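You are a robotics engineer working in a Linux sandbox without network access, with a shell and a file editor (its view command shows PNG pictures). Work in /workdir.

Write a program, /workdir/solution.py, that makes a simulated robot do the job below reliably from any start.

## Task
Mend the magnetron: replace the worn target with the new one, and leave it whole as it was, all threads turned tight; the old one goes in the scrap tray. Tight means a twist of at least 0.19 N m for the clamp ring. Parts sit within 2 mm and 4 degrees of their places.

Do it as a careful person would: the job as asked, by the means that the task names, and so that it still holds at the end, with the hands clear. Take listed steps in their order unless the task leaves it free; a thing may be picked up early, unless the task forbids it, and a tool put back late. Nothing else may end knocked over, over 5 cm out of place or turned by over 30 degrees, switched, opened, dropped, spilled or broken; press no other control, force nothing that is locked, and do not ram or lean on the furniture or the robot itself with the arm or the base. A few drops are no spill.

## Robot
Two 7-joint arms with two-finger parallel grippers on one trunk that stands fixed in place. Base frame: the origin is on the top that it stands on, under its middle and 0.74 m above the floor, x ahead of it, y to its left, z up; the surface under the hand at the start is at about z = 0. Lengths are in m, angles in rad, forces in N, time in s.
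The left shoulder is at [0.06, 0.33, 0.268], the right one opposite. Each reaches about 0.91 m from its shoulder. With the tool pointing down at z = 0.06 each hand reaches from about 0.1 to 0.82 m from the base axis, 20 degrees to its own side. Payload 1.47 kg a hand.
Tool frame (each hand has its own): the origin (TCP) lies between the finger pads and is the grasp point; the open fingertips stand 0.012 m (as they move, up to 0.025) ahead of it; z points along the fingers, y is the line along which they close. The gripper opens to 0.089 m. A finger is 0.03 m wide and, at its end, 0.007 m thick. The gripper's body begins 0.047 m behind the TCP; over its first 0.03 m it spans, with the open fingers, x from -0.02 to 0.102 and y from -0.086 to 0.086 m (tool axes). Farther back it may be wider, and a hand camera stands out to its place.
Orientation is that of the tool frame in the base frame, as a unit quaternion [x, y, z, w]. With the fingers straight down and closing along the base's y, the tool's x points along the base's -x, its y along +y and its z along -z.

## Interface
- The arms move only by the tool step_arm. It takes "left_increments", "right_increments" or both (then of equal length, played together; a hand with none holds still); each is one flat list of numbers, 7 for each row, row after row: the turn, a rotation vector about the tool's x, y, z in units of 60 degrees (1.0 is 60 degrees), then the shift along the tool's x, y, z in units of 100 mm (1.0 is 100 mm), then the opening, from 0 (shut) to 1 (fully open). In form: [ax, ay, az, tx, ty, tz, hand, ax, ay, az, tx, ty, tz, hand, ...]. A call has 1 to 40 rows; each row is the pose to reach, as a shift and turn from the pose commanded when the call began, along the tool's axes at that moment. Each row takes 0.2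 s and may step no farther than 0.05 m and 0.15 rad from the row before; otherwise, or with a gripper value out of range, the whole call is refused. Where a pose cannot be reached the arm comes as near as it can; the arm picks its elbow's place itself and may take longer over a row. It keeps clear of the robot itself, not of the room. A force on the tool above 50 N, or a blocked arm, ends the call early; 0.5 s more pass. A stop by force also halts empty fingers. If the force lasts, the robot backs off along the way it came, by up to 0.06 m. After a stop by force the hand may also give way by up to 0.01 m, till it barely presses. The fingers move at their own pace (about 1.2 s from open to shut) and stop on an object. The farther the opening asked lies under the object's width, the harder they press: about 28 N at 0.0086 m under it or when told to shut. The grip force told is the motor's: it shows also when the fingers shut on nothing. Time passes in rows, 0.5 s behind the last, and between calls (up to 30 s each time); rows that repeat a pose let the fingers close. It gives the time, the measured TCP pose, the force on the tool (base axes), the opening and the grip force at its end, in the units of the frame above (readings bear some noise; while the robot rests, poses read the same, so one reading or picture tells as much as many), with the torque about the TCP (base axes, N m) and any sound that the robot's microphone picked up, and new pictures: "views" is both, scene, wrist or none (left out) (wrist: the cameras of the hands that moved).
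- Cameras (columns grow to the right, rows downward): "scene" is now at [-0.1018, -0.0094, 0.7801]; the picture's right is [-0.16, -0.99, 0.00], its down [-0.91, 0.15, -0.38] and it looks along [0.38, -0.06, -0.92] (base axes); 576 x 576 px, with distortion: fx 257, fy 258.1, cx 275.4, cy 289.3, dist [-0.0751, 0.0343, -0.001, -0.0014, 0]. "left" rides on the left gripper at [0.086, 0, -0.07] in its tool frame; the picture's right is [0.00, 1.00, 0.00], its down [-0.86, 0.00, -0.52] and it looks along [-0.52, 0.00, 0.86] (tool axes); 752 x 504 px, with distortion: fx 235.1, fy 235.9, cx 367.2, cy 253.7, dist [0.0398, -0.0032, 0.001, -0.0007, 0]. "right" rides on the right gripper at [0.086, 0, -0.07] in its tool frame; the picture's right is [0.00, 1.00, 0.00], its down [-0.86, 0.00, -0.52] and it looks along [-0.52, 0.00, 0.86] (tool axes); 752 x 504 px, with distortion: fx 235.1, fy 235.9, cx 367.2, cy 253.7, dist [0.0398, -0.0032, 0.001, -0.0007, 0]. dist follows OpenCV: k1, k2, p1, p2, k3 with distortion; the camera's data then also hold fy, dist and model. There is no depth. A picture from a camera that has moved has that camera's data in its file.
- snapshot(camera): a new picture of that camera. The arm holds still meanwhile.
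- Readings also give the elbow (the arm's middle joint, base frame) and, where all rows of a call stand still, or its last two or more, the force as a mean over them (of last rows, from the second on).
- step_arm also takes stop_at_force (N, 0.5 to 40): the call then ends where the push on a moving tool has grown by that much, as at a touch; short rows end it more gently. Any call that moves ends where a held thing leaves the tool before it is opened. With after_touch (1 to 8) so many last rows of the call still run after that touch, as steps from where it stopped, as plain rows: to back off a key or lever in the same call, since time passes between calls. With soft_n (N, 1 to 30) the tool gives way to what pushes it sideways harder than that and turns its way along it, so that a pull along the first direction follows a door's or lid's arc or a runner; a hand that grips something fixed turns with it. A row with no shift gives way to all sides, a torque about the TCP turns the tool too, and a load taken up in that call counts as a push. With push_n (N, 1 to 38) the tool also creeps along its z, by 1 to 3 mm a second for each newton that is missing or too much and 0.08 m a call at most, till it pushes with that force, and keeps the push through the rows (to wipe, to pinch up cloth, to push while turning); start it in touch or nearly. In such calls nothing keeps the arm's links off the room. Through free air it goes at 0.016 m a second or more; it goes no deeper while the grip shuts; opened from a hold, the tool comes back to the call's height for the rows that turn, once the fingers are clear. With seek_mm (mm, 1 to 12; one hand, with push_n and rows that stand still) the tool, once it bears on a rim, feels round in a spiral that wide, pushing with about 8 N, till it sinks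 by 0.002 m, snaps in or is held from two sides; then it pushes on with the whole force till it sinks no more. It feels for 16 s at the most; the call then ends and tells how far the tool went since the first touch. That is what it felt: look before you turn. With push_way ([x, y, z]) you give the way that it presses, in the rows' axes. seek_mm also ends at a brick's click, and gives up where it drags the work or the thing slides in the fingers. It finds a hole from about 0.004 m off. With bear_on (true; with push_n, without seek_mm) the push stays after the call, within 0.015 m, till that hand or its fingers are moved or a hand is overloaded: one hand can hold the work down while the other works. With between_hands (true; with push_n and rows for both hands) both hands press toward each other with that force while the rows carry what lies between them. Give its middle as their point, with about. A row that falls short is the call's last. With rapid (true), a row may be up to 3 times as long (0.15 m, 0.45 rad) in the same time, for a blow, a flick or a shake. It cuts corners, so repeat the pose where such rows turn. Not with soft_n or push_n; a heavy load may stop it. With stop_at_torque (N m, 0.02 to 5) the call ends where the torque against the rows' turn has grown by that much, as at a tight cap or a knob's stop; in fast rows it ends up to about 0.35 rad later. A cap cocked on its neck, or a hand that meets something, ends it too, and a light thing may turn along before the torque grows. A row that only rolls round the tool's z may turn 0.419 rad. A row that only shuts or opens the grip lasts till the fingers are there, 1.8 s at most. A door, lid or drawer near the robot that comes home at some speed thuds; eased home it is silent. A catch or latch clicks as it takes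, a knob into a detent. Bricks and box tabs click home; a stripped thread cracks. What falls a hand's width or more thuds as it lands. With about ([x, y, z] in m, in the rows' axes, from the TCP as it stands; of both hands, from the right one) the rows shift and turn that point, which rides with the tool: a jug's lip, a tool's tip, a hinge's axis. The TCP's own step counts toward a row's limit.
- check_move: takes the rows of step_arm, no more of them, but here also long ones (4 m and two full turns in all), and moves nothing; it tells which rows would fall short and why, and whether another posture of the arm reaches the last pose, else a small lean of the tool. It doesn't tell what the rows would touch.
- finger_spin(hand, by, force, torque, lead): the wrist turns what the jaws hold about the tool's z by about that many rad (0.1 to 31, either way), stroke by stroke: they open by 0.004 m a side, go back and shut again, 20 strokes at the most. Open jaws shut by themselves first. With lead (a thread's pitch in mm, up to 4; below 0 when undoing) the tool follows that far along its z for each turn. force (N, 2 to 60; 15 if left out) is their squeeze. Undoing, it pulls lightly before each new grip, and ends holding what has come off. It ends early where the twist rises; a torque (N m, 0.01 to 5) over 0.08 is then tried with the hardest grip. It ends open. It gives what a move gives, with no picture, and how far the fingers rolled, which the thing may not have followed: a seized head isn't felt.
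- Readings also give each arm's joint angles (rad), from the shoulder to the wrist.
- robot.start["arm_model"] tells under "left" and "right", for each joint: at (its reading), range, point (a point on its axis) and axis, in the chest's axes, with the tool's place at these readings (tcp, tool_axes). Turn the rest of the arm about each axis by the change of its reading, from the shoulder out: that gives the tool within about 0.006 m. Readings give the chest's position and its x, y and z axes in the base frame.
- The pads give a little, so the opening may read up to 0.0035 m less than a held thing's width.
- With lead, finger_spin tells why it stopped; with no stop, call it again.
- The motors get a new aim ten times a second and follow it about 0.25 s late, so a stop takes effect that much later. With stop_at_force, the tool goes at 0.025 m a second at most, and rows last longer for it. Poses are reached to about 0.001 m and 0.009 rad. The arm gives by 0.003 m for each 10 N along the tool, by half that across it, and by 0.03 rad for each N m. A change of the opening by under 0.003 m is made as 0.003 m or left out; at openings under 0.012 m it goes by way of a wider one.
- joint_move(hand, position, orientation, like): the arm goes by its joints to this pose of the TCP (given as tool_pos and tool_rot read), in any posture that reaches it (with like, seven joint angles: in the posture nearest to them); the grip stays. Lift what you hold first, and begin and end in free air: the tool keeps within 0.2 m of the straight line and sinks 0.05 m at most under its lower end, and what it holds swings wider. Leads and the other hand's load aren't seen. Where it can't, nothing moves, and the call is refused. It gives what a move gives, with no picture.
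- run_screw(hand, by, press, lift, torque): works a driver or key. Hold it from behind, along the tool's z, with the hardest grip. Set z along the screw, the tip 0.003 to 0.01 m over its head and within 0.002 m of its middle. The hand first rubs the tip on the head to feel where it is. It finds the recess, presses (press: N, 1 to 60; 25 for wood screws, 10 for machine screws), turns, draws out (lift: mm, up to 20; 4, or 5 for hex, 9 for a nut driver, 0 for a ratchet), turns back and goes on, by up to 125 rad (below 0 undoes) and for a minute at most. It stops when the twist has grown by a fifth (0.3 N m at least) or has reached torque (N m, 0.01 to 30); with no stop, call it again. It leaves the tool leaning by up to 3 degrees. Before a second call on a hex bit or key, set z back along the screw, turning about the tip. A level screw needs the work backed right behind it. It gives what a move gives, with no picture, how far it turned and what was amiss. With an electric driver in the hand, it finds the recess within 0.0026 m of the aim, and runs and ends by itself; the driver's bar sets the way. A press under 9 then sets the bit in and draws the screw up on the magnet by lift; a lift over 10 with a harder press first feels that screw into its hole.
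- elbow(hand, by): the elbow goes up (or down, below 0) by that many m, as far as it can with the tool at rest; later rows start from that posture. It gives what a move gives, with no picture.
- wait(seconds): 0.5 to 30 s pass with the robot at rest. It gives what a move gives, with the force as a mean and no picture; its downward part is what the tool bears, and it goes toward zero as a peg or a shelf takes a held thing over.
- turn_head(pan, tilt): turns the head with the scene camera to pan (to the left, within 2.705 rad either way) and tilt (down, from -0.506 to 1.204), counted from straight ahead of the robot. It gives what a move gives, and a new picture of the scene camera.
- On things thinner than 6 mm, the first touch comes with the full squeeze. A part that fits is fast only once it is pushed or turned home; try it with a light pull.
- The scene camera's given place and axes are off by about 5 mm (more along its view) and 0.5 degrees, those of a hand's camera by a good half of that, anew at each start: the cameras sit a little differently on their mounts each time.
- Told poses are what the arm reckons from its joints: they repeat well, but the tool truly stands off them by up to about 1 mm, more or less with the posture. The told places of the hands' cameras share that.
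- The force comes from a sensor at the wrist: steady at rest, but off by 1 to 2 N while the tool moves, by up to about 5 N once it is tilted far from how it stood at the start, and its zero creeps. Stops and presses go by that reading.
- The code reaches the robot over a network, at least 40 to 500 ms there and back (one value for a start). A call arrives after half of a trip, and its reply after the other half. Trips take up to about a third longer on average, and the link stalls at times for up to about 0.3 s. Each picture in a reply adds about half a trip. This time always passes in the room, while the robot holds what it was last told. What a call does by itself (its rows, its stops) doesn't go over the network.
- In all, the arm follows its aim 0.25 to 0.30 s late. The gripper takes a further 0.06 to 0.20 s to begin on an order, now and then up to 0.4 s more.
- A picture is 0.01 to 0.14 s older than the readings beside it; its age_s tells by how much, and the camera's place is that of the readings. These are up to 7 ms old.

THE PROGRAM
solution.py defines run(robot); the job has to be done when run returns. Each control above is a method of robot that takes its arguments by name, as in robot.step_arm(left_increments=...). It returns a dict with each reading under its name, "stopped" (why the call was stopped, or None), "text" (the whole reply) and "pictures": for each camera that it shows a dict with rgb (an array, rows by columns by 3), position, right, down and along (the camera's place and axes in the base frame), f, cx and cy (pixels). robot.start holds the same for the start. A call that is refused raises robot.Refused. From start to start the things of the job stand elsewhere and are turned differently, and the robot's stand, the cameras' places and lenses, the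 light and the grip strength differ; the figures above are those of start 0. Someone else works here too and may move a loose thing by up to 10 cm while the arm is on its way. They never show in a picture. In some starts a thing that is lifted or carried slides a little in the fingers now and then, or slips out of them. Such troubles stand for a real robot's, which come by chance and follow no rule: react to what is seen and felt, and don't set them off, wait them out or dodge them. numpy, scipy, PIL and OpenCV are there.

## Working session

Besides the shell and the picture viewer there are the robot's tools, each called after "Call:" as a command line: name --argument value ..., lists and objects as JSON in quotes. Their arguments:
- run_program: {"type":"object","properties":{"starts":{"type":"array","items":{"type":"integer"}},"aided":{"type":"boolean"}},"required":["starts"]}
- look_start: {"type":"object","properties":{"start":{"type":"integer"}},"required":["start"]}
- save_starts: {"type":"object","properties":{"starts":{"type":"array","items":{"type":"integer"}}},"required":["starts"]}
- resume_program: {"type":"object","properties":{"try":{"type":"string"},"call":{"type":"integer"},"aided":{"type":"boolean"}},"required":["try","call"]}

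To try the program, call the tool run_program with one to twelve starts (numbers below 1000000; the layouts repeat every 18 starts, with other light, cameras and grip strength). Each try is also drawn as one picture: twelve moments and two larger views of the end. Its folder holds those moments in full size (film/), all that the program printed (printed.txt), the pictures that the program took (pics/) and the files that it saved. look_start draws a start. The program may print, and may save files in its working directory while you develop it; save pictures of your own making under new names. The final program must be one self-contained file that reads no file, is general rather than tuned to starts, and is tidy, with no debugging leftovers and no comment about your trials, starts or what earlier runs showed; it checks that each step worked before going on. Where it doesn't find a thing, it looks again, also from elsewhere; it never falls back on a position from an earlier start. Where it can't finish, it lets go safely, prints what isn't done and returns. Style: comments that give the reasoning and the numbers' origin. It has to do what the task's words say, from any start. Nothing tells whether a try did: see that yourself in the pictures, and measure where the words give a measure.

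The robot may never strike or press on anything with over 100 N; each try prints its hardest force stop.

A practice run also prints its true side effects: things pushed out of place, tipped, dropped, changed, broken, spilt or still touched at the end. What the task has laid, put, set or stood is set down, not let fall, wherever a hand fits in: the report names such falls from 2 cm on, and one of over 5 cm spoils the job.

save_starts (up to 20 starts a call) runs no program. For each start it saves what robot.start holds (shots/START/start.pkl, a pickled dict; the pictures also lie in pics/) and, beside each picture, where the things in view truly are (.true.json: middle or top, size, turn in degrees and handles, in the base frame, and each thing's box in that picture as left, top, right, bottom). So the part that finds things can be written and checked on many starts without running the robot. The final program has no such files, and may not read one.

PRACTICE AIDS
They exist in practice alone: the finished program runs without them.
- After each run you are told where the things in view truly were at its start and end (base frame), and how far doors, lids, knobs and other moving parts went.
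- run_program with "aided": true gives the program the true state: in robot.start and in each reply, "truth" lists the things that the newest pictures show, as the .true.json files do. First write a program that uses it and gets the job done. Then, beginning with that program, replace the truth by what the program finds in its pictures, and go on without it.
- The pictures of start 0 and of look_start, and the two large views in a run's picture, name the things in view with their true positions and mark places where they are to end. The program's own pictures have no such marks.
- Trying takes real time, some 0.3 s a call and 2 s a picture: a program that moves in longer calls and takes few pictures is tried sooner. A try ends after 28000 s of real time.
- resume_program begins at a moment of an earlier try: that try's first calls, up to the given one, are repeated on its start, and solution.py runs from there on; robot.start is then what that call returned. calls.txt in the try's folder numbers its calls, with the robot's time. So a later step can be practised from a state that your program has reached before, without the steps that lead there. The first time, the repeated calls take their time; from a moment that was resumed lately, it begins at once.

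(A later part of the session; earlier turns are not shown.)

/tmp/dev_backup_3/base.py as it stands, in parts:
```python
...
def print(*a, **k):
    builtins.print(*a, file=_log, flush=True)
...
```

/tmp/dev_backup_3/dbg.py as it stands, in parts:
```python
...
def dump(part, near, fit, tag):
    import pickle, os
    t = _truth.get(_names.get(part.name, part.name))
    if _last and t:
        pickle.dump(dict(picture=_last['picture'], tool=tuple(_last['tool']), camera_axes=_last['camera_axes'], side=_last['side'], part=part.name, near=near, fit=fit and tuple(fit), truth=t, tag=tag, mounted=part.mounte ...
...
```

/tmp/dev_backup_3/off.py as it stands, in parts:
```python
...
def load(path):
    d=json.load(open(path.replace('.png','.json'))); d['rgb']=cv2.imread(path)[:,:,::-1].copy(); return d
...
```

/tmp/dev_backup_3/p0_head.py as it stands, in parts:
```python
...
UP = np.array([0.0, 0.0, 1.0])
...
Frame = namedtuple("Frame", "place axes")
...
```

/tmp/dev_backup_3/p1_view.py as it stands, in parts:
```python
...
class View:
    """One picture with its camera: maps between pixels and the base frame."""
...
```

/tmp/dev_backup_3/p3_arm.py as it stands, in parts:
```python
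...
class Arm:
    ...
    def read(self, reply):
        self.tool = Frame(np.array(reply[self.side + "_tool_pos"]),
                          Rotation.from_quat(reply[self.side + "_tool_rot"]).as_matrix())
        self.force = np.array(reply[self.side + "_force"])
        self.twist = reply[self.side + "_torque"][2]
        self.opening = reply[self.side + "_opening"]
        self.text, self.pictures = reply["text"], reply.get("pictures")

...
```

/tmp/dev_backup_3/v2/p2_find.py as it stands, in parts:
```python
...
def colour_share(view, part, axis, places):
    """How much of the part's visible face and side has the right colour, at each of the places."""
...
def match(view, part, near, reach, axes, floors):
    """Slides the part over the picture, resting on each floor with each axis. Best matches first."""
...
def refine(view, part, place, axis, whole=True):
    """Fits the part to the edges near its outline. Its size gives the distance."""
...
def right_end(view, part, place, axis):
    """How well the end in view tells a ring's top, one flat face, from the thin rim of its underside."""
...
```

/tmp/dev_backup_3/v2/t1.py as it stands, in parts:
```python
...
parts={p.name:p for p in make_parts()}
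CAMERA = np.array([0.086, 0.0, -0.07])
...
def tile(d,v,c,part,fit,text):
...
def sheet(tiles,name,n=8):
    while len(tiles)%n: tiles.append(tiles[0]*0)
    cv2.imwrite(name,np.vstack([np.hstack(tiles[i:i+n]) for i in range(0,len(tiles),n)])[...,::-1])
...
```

```bash
cd /workdir && grep -B14 -A3 "doesn't go into its pocket" runs/020_start7/log.txt | cut -c1-230; echo; grep -B6 -A3 "finds no way" runs/020_start11/log.txt | cut -c1-330; echo; awk '/== fit_new_target/{f=1} f{n++; if(n<16) print}' runs/020_start16/log.txt | cut -c1-300
```

```text
      #188 t=351.7 r [150.8 200.1 146.2] e [ 0.5 -0.4  1.7] yaw -45 tilt [-0.  -0.1] F [ 1.4 -4.2  3.2] Tz 0.04 op 0.0378 25.6  HELD new target [-1.9  0.6 17.2] tilt 0
   offered at [ 0.5 -0.4  1.4] TRUE@188 new target [0.149, 0.201, 0.124] yaw -168.0 tilt 0
      #189 t=367.2 r [158.3 193.2 146.9] e [ 8.  -7.3  2.4] yaw -46 tilt [-1.3  1.2] F [-0.4  1.5  4.6] Tz -0.02 op 0.0378 26.0 {'push_n': 5, 'seek_mm': 3} HELD new target [-1.7  1.1 17. ] tilt 3 the right tool went since the firs
   sought [ 8.  -7.3  2.1]
      #190 t=368.1 r [158.4 193.2 146.9] e [0.1 0.  0. ] yaw -46 tilt [-1.3  1.2] F [-0.5  1.2  4.7] Tz -0.02 op 0.0378 25.9 {'views': 'wrist'} HELD new target [-1.7  1.1 17. ] tilt 3
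   measure gauge new target score 0.77 [155.7 196.3 126.2] (array([157.3, 194.3, 128.7]), array([-1.3,  1.7]), np.float64(0.76)) TRUE@190 new target [0.156, 0.194, 0.125] yaw -169.0 tilt 3
   hold [-1.  -0.  18.3] nominal [-0.2  0.  18. ]
   gap 1.6
      #191 t=370.0 r [159.9 192.4 146.8] e [-1.4 -0.8 -0.1] yaw -46 tilt [-1.3  1. ] F [-1.8 -0.1  4.7] Tz -0.02 op 0.0378 25.9  HELD new target [-2.7  0.9 16.9] tilt 3
      #192 t=371.9 r [159.4 194.9 146.8] e [ 1.1 -1.3 -0.1] yaw -46 tilt [-1.   1.2] F [ 0.8 -1.4  4.9] Tz -0.03 op 0.0378 25.6  HELD new target [-2.   1.  16.9] tilt 4
      #193 t=373.8 r [156.3 192.8 147. ] e [ 1.  -0.4  0.1] yaw -46 tilt [-0.9  1.1] F [1.  1.5 4.4] Tz 0.01 op 0.0378 26.0  HELD new target [-2.   0.9 17.1] tilt 4
      #194 t=375.6 r [157.3 190.5 147.3] e [-1.   0.3  0.4] yaw -46 tilt [-1.1  1.1] F [-1.2  1.6  4.6] Tz -0.04 op 0.0378 26.0  HELD new target [-2.2  0.6 17.4] tilt 3
      #195 t=377.1 r [158.  191.5 146.7] e [-0.3 -1.7 -0.2] yaw -46 tilt [-1.   0.8] F [-0.4 -1.9  5.5] Tz 0.03 op 0.0378 26.1  HELD new target [-2.1  0.3 16.8] tilt 3
   pushes [1.8 1.4 1.  1.6]
!! TROUBLE Trouble("the new target doesn't go into its pocket") 
== fit_new_target
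      #196 t=378.6 r [157.9 191.4 186.5] e [-0.4 -1.8 -3.5] yaw -46 tilt [-1.   0.7] F [ 0.2 -0.1 -1.2] Tz 0.02 op 0.0378 26.0  HELD new target [-2.1  0.2 17.5] tilt 3
      check [ 0.32  -0.14   0.024  0.262  0.   ] every row is in reach

      #219 t=397.8 r [240.4  59.7  25.8] e [ 0.   0.4 -0. ] yaw -150 tilt [-0.1  0.1] F [ 0.3 -0.4 -0.3] Tz 0.0 op 0.0689 0.0 {'stop_at_force': 5}
      #220 t=399.6 r [240.   59.   26.1] e [-0.4 -0.3  0.3] yaw -150 tilt [0.1 0. ] F [ 0.3 -0.1  0. ] Tz 0.0 op 0.0489 27.1 
      #221 t=401.4 r [240.   59.1  41.9] e [-0.4 -0.2  0.1] yaw -150 tilt [0.1 0. ] F [ 0.1 -0.3 -1.4] Tz -0.01 op 0.0489 26.5  HELD ring [ 0.1 -0.1  7.9] tilt 0
      check [ 0.15   0.2    0.19  -0.785  0.   ] right hand would fall short: row 5 (row 5: joint 7 at its end (1 is at the shoulder); short by 0.003 m and 0.262 rad; another posture of the arm reaches the last pose)
      check [ 0.15   0.2    0.19  -0.785  0.   ] right hand would fall short: row 3, 4 (row 3: joint 7 at its end (1 is at the shoulder); short by 0.022 m and 1.222 rad; another posture of the arm reaches the last pose)
      check [ 0.15   0.2    0.19  -0.785  0.   ] right hand would fall short: row 6 (row 6: joint 7 at its end (1 is at the shoulder); short by 0.013 m and 0.297 rad; another posture of the arm reaches the last pose)
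!! TROUBLE Trouble('the right arm finds no way') 
== fit_ring
      #225 t=403.5 r [239.7  59.  112.1] e [-0.7 -0.3  0.3] yaw -150 tilt [0.1 0. ] F [-0.4 -0.2 -1.2] Tz -0.01 op 0.0489 26.5  HELD ring [-0.2 -0.1  8.1] tilt 0
      check [0.24  0.06  0.022 2.356 0.   ] every row is in reach

== fit_new_target
      #157 t=322.6 l [194.3 144.   91.6] e [ 0.3 -0.  -0.4] yaw -0 tilt [ 0.1 -0.1] F [ 0.2 -0.6  0.1] Tz 0.01 op 0.0577 0.2 
      check [ 0.242 -0.34   0.042 -0.785  0.   ] every row is in reach
      check [ 0.242 -0.34   0.106 -0.785  0.   ] every row is in reach
      #160 t=326.7 l [ 241.3 -340.1  104.6] e [-0.8 -0.1 -1.4] yaw -45 tilt [-0.3  0.4] F [ 0.4 -0.4 -0.1] Tz 0.0 op 0.0577 0.1 
      #161 t=327.7 l [ 242.4 -340.   106.6] e [0.3 0.  0.6] yaw -45 tilt [-0.2  0.2] F [ 0.  -0.4 -0.2] Tz 0.01 op 0.0577 0.0 {'views': 'wrist'}
   measure sight new target score 0.16 [ 245.5 -347.7   13. ] None TRUE@161 new target [0.242, -0.345, 0.023] yaw -112.0 tilt 0
found new target (0.0, None) TRUE@161 new target [0.242, -0.345, 0.023] yaw -112.0 tilt 0
!! TROUBLE Lost('the new target is not in sight') TRUE@161 new target [0.242, -0.345, 0.023] yaw -112.0 tilt 0
== fit_new_target
      #162 t=329.8 l [ 242.1 -340.1  106.6] e [-0.  -0.1  0.6] yaw -45 tilt [0.3 0.1] F [ 0.  -0.3  0.1] Tz 0.01 op 0.0696 0.1 
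      #163 t=331.7 l [ 241.8 -339.8  176.3] e [-0.3  0.2  0.3] yaw -45 tilt [0.3 0.1] F [ 0.2 -0.4 -0.3] Tz 0.0 op 0.0696 0.0 
      #164 t=333.4 l [ 242.  -339.9  176.5] e [-0.1  0.1  0.5] yaw -45 tilt [0.3 0.1] F [ 0.  -0.7 -0.1] Tz 0.01 op 0.0888 0.0 
      check [ 0.3 -0.3  0.3  0.   0. ] left hand would fall short: row 2 (row 2: the arm is stretched; short by 0.036 m and 0.209 rad; no clear posture reaches the last pose from here; it does with the tool turned by [-0.192, -0.192, 0.0] 
      check [ 0.3 -0.3  0.3  0.   0. ] left hand would fall short: row 1, 2 (row 1: the arm is stretched; short by 0.05 m and 0.175 rad; no clear posture reaches the last pose from here; it does with the tool turned by [-0.192, -0.192, 0.0
```

```bash
cd /workdir && awk '/ring free after/{f=1} f{n++; if(n<16) print}' runs/020_start3/log.txt | cut -c1-520; ls runs/020_start16/pics | tail -12; grep -m1 -A0 "seek_mm" runs/020_start7/log.txt | cut -c200-700; grep -h "seek_mm" runs/020_start*/log.txt | sed 's/.*HELD//' | cut -c1-290
```

```text
ring free after 10
      check [ 0.2   -0.14   0.022  0.524  0.   ] every row is in reach
      check [ 0.2   -0.14   0.086  0.524  0.   ] every row is in reach
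      #127 t=255.4 r [ 199.5 -139.9   85.2] e [-0.5  0.1 -1.3] yaw 30 tilt [ 0.1 -0.2] F [-0.1  0.  -0.2] Tz 0.0 op 0.048 27.5  HELD ring [-0.5 -0.2  7.2] tilt 0
      #128 t=259.1 r [ 200.4 -139.8   41. ] e [ 0.4  0.2 -0.5] yaw 30 tilt [ 0.1 -0.2] F [ 0.2  0.1 -0.7] Tz 0.01 op 0.048 27.8 {'stop_at_force': 4} HELD ring [-0.4 -0.1  7. ] tilt 0
      #129 t=261.3 r [ 200.  -140.    36.7] e [ 0.   0.  20.2] yaw 30 tilt [-0.1 -0. ] F [ 0.2  0.2 -0.8] Tz 0.01 op 0.048 27.6 {'stop_at_force': 3} HELD ring [0.  0.  7.7] tilt 0 right hand out of reach, approached as far as the arm can: row 8 (row 8: the arm would meet the robot's body; short by 0.004 m and 0.0 rad)
      #130 t=262.4 r [ 200.1 -140.    36. ] e [ 0.1  0.  -0. ] yaw 30 tilt [0. 0.] F [ 0.2  0.5 -0.8] Tz 0.01 op 0.048 27.9  HELD ring [-0.1 -0.1  7. ] tilt 0
      #131 t=263.5 r [ 200.1 -140.    35.7] e [0.1 0.  0.4] yaw 30 tilt [0. 0.] F [ 0.3  0.3 -0.8] Tz 0.01 op 0.048 27.5  HELD ring [-0.1 -0.1  6.7] tilt 0
      #132 t=264.6 r [ 200.1 -140.    35.7] e [0.1 0.  1.1] yaw 30 tilt [0. 0.] F [ 0.3  0.4 -0.8] Tz 0.01 op 0.048 26.7  HELD ring [-0.1 -0.1  6.7] tilt 0
      #133 t=265.6 r [ 200.1 -140.    35.7] e [0.1 0.  1.8] yaw 30 tilt [0. 0.] F [ 0.1  0.3 -0.9] Tz 0.0 op 0.048 27.0  HELD ring [-0.1 -0.1  6.7] tilt 0
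      #134 t=266.6 r [ 200.1 -140.    35.7] e [0.1 0.  2.5] yaw 30 tilt [0. 0.] F [ 0.2  0.5 -0.9] Tz 0.0 op 0.048 27.9  HELD ring [-0.1 -0.1  6.7] tilt 0
      #135 t=267.7 r [ 200.1 -140.    35.7] e [0.1 0.  3.2] yaw 30 tilt [0. 0.] F [ 0.1  0.6 -1. ] Tz 0.01 op 0.048 28.0  HELD ring [-0.1 -0.1  6.7] tilt 0
      #136 t=269.1 r [ 200.1 -140.    35.7] e [ 0.1  0.  19.2] yaw 30 tilt [0. 0.] F [ 0.1  0.4 -1. ] Tz 0.01 op 0.048 27.3 {'stop_at_force': 3} HELD ring [-0.1 -0.1  6.7] tilt 0 right hand out of reach, approached as far as the arm can: row 4 (row 4: the arm would meet the robot's body; short by 0.004 m and 0.0 rad)
      #137 t=270.2 r [ 200.1 -140.    35.7] e [0.  0.  0.7] yaw 30 tilt [0. 0.] F [ 0.2  0.6 -0.9] Tz 0.0 op 0.048 27.1  HELD ring [-0.1 -0.1  6.7] tilt 0
      #138 t=271.3 r [ 200.1 -140.    35.7] e [0.  0.  1.4] yaw 30 tilt [0. 0.] F [ 0.   0.4 -0.8] Tz 0.01 op 0.048 27.5  HELD ring [-0.1 -0.1  6.7] tilt 0
178_left.json
178_left.png
189_left.json
189_left.png
190_left.json
190_left.png
195_left.json
195_left.png
204_left.json
204_left.png
205_scene.json
205_scene.png
 right tool went since the first touch: [0.0078, -0.007, 0.0007]
 new target [-1.3  0.1 17.2] tilt 0 the right tool went since the first touch: [0.0023, -0.0012, -0.0022]
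 ring [ 0.  -0.1  8.2] tilt 0 the right tool went since the first touch: [-0.0001, 0.0001, -0.0001] stopped in row 4 (right hand): it sank and bears again, or is held from two sides; the commanded pose is now the measured one
 shield [-0.8 -0.  -8.2] tilt 1 the right tool went since the first touch: [-0.0001, -0.0008, 0.0002] stopped in row 4 (right hand): it sank and bears again, or is held from two sides; the commanded pose is now the measured one
 new target [-0.1  0.9 16.4] tilt 0 the left tool went since the first touch: [-0.0002, 0.0007, -0.0006] stopped in row 4 (left hand): it sank and bears again, or is held from two sides; the commanded pose is now the measured one
 ring [0.7 0.5 7.2] tilt 0 the left tool went since the first touch: [-0.0019, -0.0013, -0.005] stopped in row 4 (left hand): it sank and bears again, or is held from two sides; the commanded pose is now the measured one
 shield [ 0.   0.3 -8.3] tilt 1 the left tool went since the first touch: [-0.0004, -0.0002, 0.0002] stopped in row 4 (left hand): it sank and bears again, or is held from two sides; the commanded pose is now the measured one
 new target [-0.6  0.2 16.7] tilt 0 the right tool went since the first touch: [0.0003, -0.0005, -0.0016] stopped in row 4 (right hand): it sank and bears again, or is held from two sides; the commanded pose is now the measured one
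 ring [-1.2  0.2  7.8] tilt 0 the right tool went since the first touch: [-0.0001, 0.0003, -0.0002]
 shield [-2.9 -0.3 -8.8] tilt 0 the right tool went since the first touch: [0.0002, -0.0008, 0.0] stopped in row 4 (right hand): it sank and bears again, or is held from two sides; the commanded pose is now the measured one
 new target [-0.5 -0.3 17.3] tilt 1 the right tool went since the first touch: [0.0002, -0.0014, -0.0007] stopped in row 4 (right hand): it sank and bears again, or is held from two sides; the commanded pose is now the measured one
 ring [-0.   0.1  7.9] tilt 0 the right tool went since the first touch: [0.0, -0.0001, 0.0] stopped in row 4 (right hand): it sank and bears again, or is held from two sides; the commanded pose is now the measured one
 shield [-1.3  0.2 -8.4] tilt 1 the right tool went since the first touch: [0.0002, -0.0012, 0.0002] stopped in row 4 (right hand): it sank and bears again, or is held from two sides; the commanded pose is now the measured one
 new target [-1.1 -0.7 17. ] tilt 1 the right tool went since the first touch: [0.0009, -0.0013, -0.0009] stopped in row 4 (right hand): it sank and bears again, or is held from two sides; the commanded pose is now the measured one
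 ring [-0.9 -0.3  7.1] tilt 0 the right tool went since the first touch: [0.0, -0.0006, -0.0006]
 shield [-0.8  0.3 -7.8] tilt 1 the right tool went since the first touch: [0.0, -0.0002, 0.0002] stopped in row 4 (right hand): it sank and bears again, or is held from two sides; the commanded pose is now the measured one
 new target [-2.1 -0.2 17.2] tilt 1 the right tool went since the first touch: [0.0018, -0.0019, -0.0018] stopped in row 4 (right hand): it sank and bears again, or is held from two sides; the commanded pose is now the measured one
 ring [-1.  -0.1 11.1] tilt 0 the right tool went since the first touch: [-0.0013, 0.0002, -0.0049] stopped in row 4 (right hand): it sank and bears again, or is held from two sides; the commanded pose is now the measured one
 shield [-1.9  0.1 -8.5] tilt 1 the right tool went since the first touch: [0.0, -0.0014, 0.0002] stopped in row 4 (right hand): it sank and bears again, or is held from two sides; the commanded pose is now the measured one
 new target [-1.2 -0.4 17.3] tilt 1 the right tool went since the first touch: [0.0016, -0.0021, -0.0017] stopped in row 4 (right hand): it sank and bears again, or is held from two sides; the commanded pose is now the measured one
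 ring [-0.5 -0.1  7.2] tilt 0 the right tool went since the first touch: [-0.0012, 0.0004, -0.0051] stopped in row 4 (right hand): it sank and bears again, or is held from two sides; the commanded pose is now the measured one
 shield [-2.5 -0.3 -7.9] tilt 0 the right tool went since the first touch: [0.0005, -0.0009, 0.0] stopped in row 4 (right hand): it sank and bears again, or is held from two sides; the commanded pose is now the measured one
 new target [-2.5 -0.4 17.5] tilt 0 the right tool went since the first touch: [0.0004, -0.0016, -0.001] stopped in row 4 (right hand): it sank and bears again, or is held from two sides; the commanded pose is now the measured one
 ring [-1.9 -0.1  8.5] tilt 0 the right tool went since the first touch: [0.0002, -0.0002, -0.0001] stopped in row 4 (right hand): it sank and bears again, or is held from two sides; the commanded pose is now the measured one
 shield [-2.7  0.3 -8.2] tilt 0 the right tool went since the first touch: [0.0004, -0.0011, 0.0] stopped in row 4 (right hand): it sank and bears again, or is held from two sides; the commanded pose is now the measured one
 new target [-1.7 -0.2 16.8] tilt 1 the right tool went since the first touch: [0.0014, -0.0024, -0.0017] stopped in row 4 (right hand): it sank and bears again, or is held from two sides; the commanded pose is now the measured one
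 ring [-1.4 -0.8  8.3] tilt 1 the right tool went since the first touch: [-0.0001, -0.0008, 0.0003]
 shield [-1.6  0.3 -8.5] tilt 1 the right tool went since the first touch: [0.0001, -0.0011, 0.0002] stopped in row 4 (right hand): it sank and bears again, or is held from two sides; the commanded pose is now the measured one
 new target [-1.7  1.1 17. ] tilt 3 the right tool went since the first touch: [0.0078, -0.007, 0.0007]
 new target [-2.7  0.6 17.1] tilt 0 the right tool went since the first touch: [0.0005, -0.001, -0.0009] stopped in row 4 (right hand): it sank and bears again, or is held from two sides; the commanded pose is now the measured one
 ring [-5.2  0.1  3.3] tilt 180 the right tool went since the first touch: [-0.0013, 0.0028, -0.0002]
 ring [-7.4  0.6 -5.4] tilt 131 the right tool went since the first touch: [-0.0032, 0.0045, -0.0021] stopped in row 4 (right hand): it sank and bears again, or is held from two sides; the commanded pose is now the measured one
 ring [ -7.7  -0.2 -15.3] tilt 180 the right tool went since the first touch: [-0.0014, 0.002, -0.0002]
 new target [-0.7 -0.6 16.7] tilt 0 the right tool went since the first touch: [0.002, -0.0021, -0.0021]
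 ring [ 0.7 -0.5  7.6] tilt 0 the right tool went since the first touch: [-0.0001, 0.0001, 0.0] stopped in row 4 (right hand): it sank and bears again, or is held from two sides; the commanded pose is now the measured one
 shield [-1.5 -0.9 -8.5] tilt 0 the right tool went since the first touch: [0.0003, -0.001, 0.0] stopped in row 4 (right hand): it sank and bears again, or is held from two sides; the commanded pose is now the measured one
```

```bash
cd /workdir && grep -B9 -A22 "ring slipped" runs/020_start7/log.txt | grep -v '^      check\|candidate' | cut -c1-250 | head -34; python3 - <<'E'
import pickle,cv2,numpy as np
d=pickle.load(open('runs/020_start16/dump_161.pkl','rb'))
cv2.imwrite('/tmp/a.png',np.asarray(d['picture']['rgb'])[...,::-1])
E
```

```text
      #240 t=446.7 r [ 201.2 -119.4   48.5] e [ 0.4 -0.1 -0.1] yaw 30 tilt [-0.1  0.1] F [ 0.1 -0.2  0.1] Tz 0.01 op 0.0686 0.0 {'stop_at_force': 6}
      #241 t=447.6 r [ 201.2 -119.3   48.7] e [ 0.4 -0.   0.1] yaw 30 tilt [-0.1  0.1] F [ 0.1 -0.1  0. ] Tz 0.02 op 0.0686 0.0 {'views': 'wrist'}
   measure sight ring score 0.97 [ 199.4 -119.3   17.1] (array([ 199.6, -120.1,   16.3]), array([-0.6, -0.2]), np.float64(0.99)) TRUE@241 ring [0.199, -0.12, 0.009] yaw 42.0 tilt 0
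      #242 t=448.7 r [ 200.  -119.3   48.6] e [-0.2  0.5 -0. ] yaw 30 tilt [-0.1  0.1] F [ 0.1 -0.2  0. ] Tz 0.01 op 0.0686 0.2 {'stop_at_force': 6}
      #243 t=450.6 r [ 200.  -119.6   25.8] e [-0.2  0.2  0.2] yaw 30 tilt [-0.1  0.1] F [-0.1  0.   0.1] Tz 0.01 op 0.0686 0.0 {'stop_at_force': 5}
      #244 t=452.5 r [ 199.9 -119.6   25.8] e [-0.3  0.2  0.2] yaw 30 tilt [-0.1  0.1] F [-0.1  0.1  0.2] Tz 0.02 op 0.048 25.7 
      #245 t=454.3 r [ 200.  -119.4   41.1] e [-0.2  0.4 -0.5] yaw 30 tilt [-0.   0.1] F [ 0.3 -0.1 -1. ] Tz -0.01 op 0.048 25.4  HELD ring [-1.2  0.   7.1] tilt 0
      #247 t=456.5 r [170.5  73.7 134.2] e [  19.8 -126.6  -55.8] yaw -15 tilt [ 0.1 -0.4] F [ 0.4 -0.4  0. ] Tz -0.01 op 0.0277 1.5  stopped in row 8 (right hand): the held thing left the tool; the commanded pose is now the measured one
!! TROUBLE Lost('the ring slipped out of the fingers') TRUE@246 ring [0.199, -0.12, 0.025] yaw 42.0 tilt 0
== fit_ring
      #248 t=457.6 r [170.1  73.5 134.1] e [-0.4 -0.2 -0.1] yaw -15 tilt [ 0.1 -0.2] F [ 0.4 -0.2  0. ] Tz 0.0 op 0.0402 0.1 
      #249 t=459.4 r [170.6  73.6 190.3] e [ 0.1 -0.1  0.3] yaw -15 tilt [ 0.2 -0. ] F [ 0.3 -0.3 -0.2] Tz -0.01 op 0.0402 0.0 
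      #250 t=461.3 r [170.8  73.4 189.9] e [ 0.3 -0.3 -0.1] yaw -15 tilt [ 0.2 -0. ] F [ 0.5 -0.4 -0.1] Tz 0.0 op 0.0885 0.1 
      #252 t=463.5 r [300.1  73.1 299.9] e [ 0.1 -0.6 -0.1] yaw 0 tilt [0.1 0.1] F [ 0.2 -0.2  0.2] Tz 0.01 op 0.0885 0.1 
      #253 t=464.4 r [299.8  73.2 299.6] e [-0.2 -0.5 -0.4] yaw 0 tilt [0.1 0.1] F [ 0.2 -0.2  0.1] Tz 0.0 op 0.0885 0.1 {'views': 'wrist'}
      #254 turn_head {'pan': 0.0, 'tilt': 1.2}
found ring (np.float64(0.4495645523071289), array([0.1129, 0.0154, 0.018 ])) TRUE@246 ring [0.199, -0.12, 0.025] yaw 42.0 tilt 0
      #255 t=467.6 r [299.8  73.2 299.6] e [-0.2 -0.5 -0.4] yaw 0 tilt [0.1 0.1] F [ 0.1 -0.2  0.2] Tz 0.0 op 0.0694 0.1 
      #258 t=470.3 r [112.1  14.8  86.8] e [-0.8 -0.6  0.3] yaw 15 tilt [ 0.  -0.1] F [ 0.3 -0.2 -0.1] Tz -0.01 op 0.0694 0.1 
      #259 t=471.2 r [113.1  15.9  86.7] e [0.2 0.5 0.2] yaw 15 tilt [0. 0.] F [ 0.3 -0.2 -0.1] Tz 0.0 op 0.0694 0.0 {'views': 'wrist'}
   measure sight ring score 0.75 [116.7  19.6  27. ] (array([117.2,  20.2,  25.4]), array([1.3, 6.4]), np.float64(0.41)) TRUE@246 ring [0.199, -0.12, 0.025] yaw 42.0 tilt 0
      #260 t=473.4 r [116.8  20.1  56.6] e [-0.4 -0.1 -0.3] yaw 15 tilt [ 0.  -0.1] F [ 0.2 -0.5 -0.1] Tz 0.01 op 0.0694 0.0 {'stop_at_force': 6}
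      #261 t=474.3 r [116.8  20.1  56.7] e [-0.4 -0.1 -0.2] yaw 15 tilt [0. 0.] F [ 0.3 -0.1 -0.2] Tz 0.0 op 0.0694 0.1 {'views': 'wrist'}
   measure sight ring score 0.00 [137.1   7.9  43.4] None TRUE@246 ring [0.199, -0.12, 0.025] yaw 42.0 tilt 0
```

View /tmp/a.png

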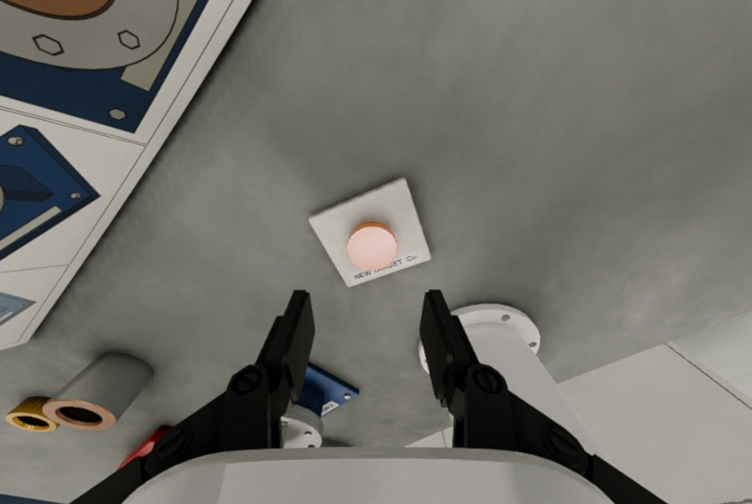

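```bash
cd /workdir && cat > dev/v2/t5.py <<'E'
exec(open('/workdir/dev/v2/t1.py').read().split("if __name__")[0])
from multiprocessing import Pool
cv2.setNumThreads(1)
def one(f):
    d=pickle.load(open(f,'rb')); t=d['truth']; part=parts[d['part']]
    if t['tilt']>4 or t['call']!=int(f.split('_')[-1][:-4]): return None
    p,A=d['tool']; v=View(d['picture'],Frame(p+A@CAMERA,A@d['camera_axes'])); c=np.array(t['centre'])
    m=match(v,part,c+[0.003,-0.002,0],0.012,[UP],c[2]-part.height/2+np.arange(-0.012,0.013,0.004))[0]
    out=dict(run=f.split('/')[1],part=part.name,tag=d['tag'],side=d['side'],m=m.score,v1=d['fit'] and d['fit'][0]-UP*part.height/2,c=c,A=A,f=f)
    for w in (0,1):
        r=refine(v,part,m.place,m.axis,bool(w)); out['e%d'%w]=A.T@(r.place-c)*1000; out['s%d'%w]=r.score; out['t%d'%w]=np.degrees(np.arccos(r.axis[2]))
    return out
if __name__=='__main__':
    with Pool(2) as p: R=[r for r in p.map(one,sorted(glob.glob('runs/020*/dump_*.pkl')+glob.glob('runs/017*/dump_*.pkl'))) if r]
    pickle.dump(R,open('/tmp/t5.pkl','wb'))
    for w in (0,1):
        print('whole',w)
        rows={}
        for run in sorted({r['run'] for r in R}):
            b=[r for r in R if r['run']==run and r['tag']=='bias' and r['part']=='ring']
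            if not b: continue
            for r in R:
                if r['run']==run and r['side']==b[0]['side']: rows.setdefault((r['part'],r['tag']),[]).append(np.r_[r['e%d'%w]-b[0]['e%d'%w],r['s%d'%w],r['t%d'%w],r['m']])
        for k,v in sorted(rows.items()):
            v=np.array(v); print('%-26s n=%2d'%(k,len(v)),'mean',v[:,:3].mean(0).round(1),'sd',v[:,:3].std(0).round(1),'score min/med %.2f %.2f'%(v[:,3].min(),np.median(v[:,3])),'tilt med/max %.1f %.1f'%(np.median(v[:,4]),v[:,4].max()),'match min %.2f'%v[:,5].min())
E
time python3 dev/v2/t5.py
```

```text
whole 0
('new target', 'gauge')    n=28 mean [0.8 0.  0.5] sd [0.6 0.3 0.6] score min/med 0.91 0.97 tilt med/max 2.0 3.1 match min 0.77
('new target', 'seated')   n=13 mean [ 2.8  0.1 -1.1] sd [0.3 0.3 0.5] score min/med 0.99 1.00 tilt med/max 1.0 1.4 match min 0.89
('new target', 'sight')    n=33 mean [ 2.3  0.2 -0.3] sd [0.7 0.7 0.9] score min/med 0.89 0.99 tilt med/max 1.4 3.5 match min 0.80
('ring', 'bias')           n=15 mean [0. 0. 0.] sd [0. 0. 0.] score min/med 0.90 0.94 tilt med/max 0.3 0.6 match min 0.68
('ring', 'gauge')          n=24 mean [-0.6 -0.   0.6] sd [0.6 0.3 0.5] score min/med 0.68 0.76 tilt med/max 0.4 1.1 match min 0.53
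('ring', 'seated')         n=12 mean [ 0.3 -0.  -0.1] sd [0.3 0.2 0.4] score min/med 0.83 0.93 tilt med/max 0.3 0.8 match min 0.64
('ring', 'sight')          n=44 mean [-0.2 -0.   1.7] sd [0.6 0.6 0.7] score min/med 0.73 1.00 tilt med/max 0.6 1.1 match min 0.77
('shield', 'axis')         n=30 mean [ 2.5 -0.  -0.8] sd [0.7 0.4 0.7] score min/med 0.80 0.87 tilt med/max 1.0 1.7 match min 0.78
('shield', 'bias')         n=15 mean [ 2.1 -0.  -1.3] sd [0.4 0.2 0.2] score min/med 0.50 0.81 tilt med/max 0.9 1.3 match min 0.75
('shield', 'gauge')        n=24 mean [ 0.2 -0.  -0.3] sd [0.8 0.4 0.6] score min/med 0.33 0.68 tilt med/max 0.4 1.2 match min 0.66
('shield', 'sight')        n=40 mean [ 2.1  0.  -0.2] sd [1.2 0.8 0.9] score min/med 0.24 0.87 tilt med/max 1.1 3.4 match min 0.36
('worn target', 'sight')   n= 3 mean [-0.  -0.2  2.4] sd [1.4 0.7 0.9] score min/med 0.99 1.00 tilt med/max 1.6 2.8 match min 0.76
whole 1
('new target', 'gauge')    n=28 mean [ 0.1 -0.   0.9] sd [1.1 0.4 1. ] score min/med 0.58 0.84 tilt med/max 1.2 3.2 match min 0.77
('new target', 'seated')   n=13 mean [ 2.1  0.1 -0.6] sd [0.6 0.3 0.6] score min/med 0.80 0.93 tilt med/max 0.9 1.4 match min 0.89
('new target', 'sight')    n=33 mean [0.1 0.2 1.9] sd [0.7 0.7 0.8] score min/med 0.74 0.92 tilt med/max 1.2 4.2 match min 0.80
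('ring', 'bias')           n=15 mean [0. 0. 0.] sd [0. 0. 0.] score min/med 0.79 0.84 tilt med/max 1.0 1.4 match min 0.68
('ring', 'gauge')          n=24 mean [-0.6 -0.1  0.7] sd [0.9 0.3 0.8] score min/med 0.46 0.61 tilt med/max 0.4 1.5 match min 0.53
('ring', 'seated')         n=12 mean [ 0.3 -0.  -0.1] sd [0.4 0.2 0.5] score min/med 0.72 0.79 tilt med/max 0.9 1.3 match min 0.64
('ring', 'sight')          n=44 mean [-0.8 -0.   1.9] sd [0.7 0.6 0.7] score min/med 0.70 0.88 tilt med/max 1.1 1.9 match min 0.77
('shield', 'axis')         n=30 mean [ 1.  -0.   0.4] sd [0.6 0.4 0.5] score min/med 0.78 0.87 tilt med/max 0.4 1.2 match min 0.78
('shield', 'bias')         n=15 mean [ 1.  -0.  -0.4] sd [0.5 0.2 0.3] score min/med 0.79 0.82 tilt med/max 0.5 1.3 match min 0.75
('shield', 'gauge')        n=24 mean [ 1.3 -0.1 -0.7] sd [0.6 0.4 0.5] score min/med 0.46 0.62 tilt med/max 0.9 1.4 match min 0.66
('shield', 'sight')        n=40 mean [ 1.1 -0.   0.5] sd [0.8 0.7 0.6] score min/med 0.35 0.77 tilt med/max 0.8 1.9 match min 0.36
('worn target', 'sight')   n= 3 mean [-1.3 -0.2  3.4] sd [0.9 0.7 0.5] score min/med 0.87 0.89 tilt med/max 2.0 3.6 match min 0.76
real	0m28.802s
user	0m52.955s
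sys	0m1.921s
```

```bash
cd /workdir && cat > dev/v2/t6.py <<'E'
exec(open('/workdir/dev/v2/t1.py').read().split("if __name__")[0])
R=pickle.load(open('/tmp/t5.pkl','rb')); R.sort(key=lambda r:min(r['s0'],r['s1']))
tiles=[]
for r in R[:12]:
    d=pickle.load(open(r['f'],'rb')); part=parts[d['part']]; p,A=d['tool']; v=View(d['picture'],Frame(p+A@CAMERA,A@d['camera_axes']))
    fit=refine(v,part,r['c']+A@r['e1']/1000,UP)
    print(r['f'],r['tag'],'%.2f %.2f'%(r['s0'],r['s1']),'colour %.2f'%colour_share(v,part,fit.axis,fit.place[None])[0],'end %.2f'%right_end(v,part,fit.place,fit.axis))
    tiles.append(tile(d,v,r['c'],part,fit,r['run'][4:]+' '+r['tag']))
sheet(tiles,'/tmp/a.png',6)
E
python3 dev/v2/t6.py
```

```text
runs/020_start9/dump_270.pkl sight 0.24 0.35 colour 0.82 end 0.72
runs/017_start4/dump_284.pkl gauge 0.33 0.67 colour 1.00 end 0.94
runs/017_start2/dump_430.pkl gauge 0.74 0.46 colour 1.00 end 0.97
runs/017_start2/dump_361.pkl gauge 0.74 0.46 colour 0.95 end 0.69
runs/020_start12/dump_367.pkl gauge 0.69 0.49 colour 0.97 end 0.75
runs/020_start11/dump_058.pkl bias 0.50 0.80 colour 1.00 end 1.00
runs/020_start11/dump_255.pkl gauge 0.79 0.55 colour 0.98 end 0.75
runs/017_start4/dump_291.pkl gauge 0.64 0.56 colour 1.00 end 0.78
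runs/020_start3/dump_2364.pkl gauge 0.68 0.56 colour 0.98 end 0.78
runs/020_start17/dump_288.pkl gauge 0.66 0.57 colour 1.00 end 0.81
runs/020_start12/dump_338.pkl gauge 0.96 0.58 colour 0.99 end 1.00
runs/020_start15/dump_288.pkl gauge 0.66 0.58 colour 1.00 end 0.81
```

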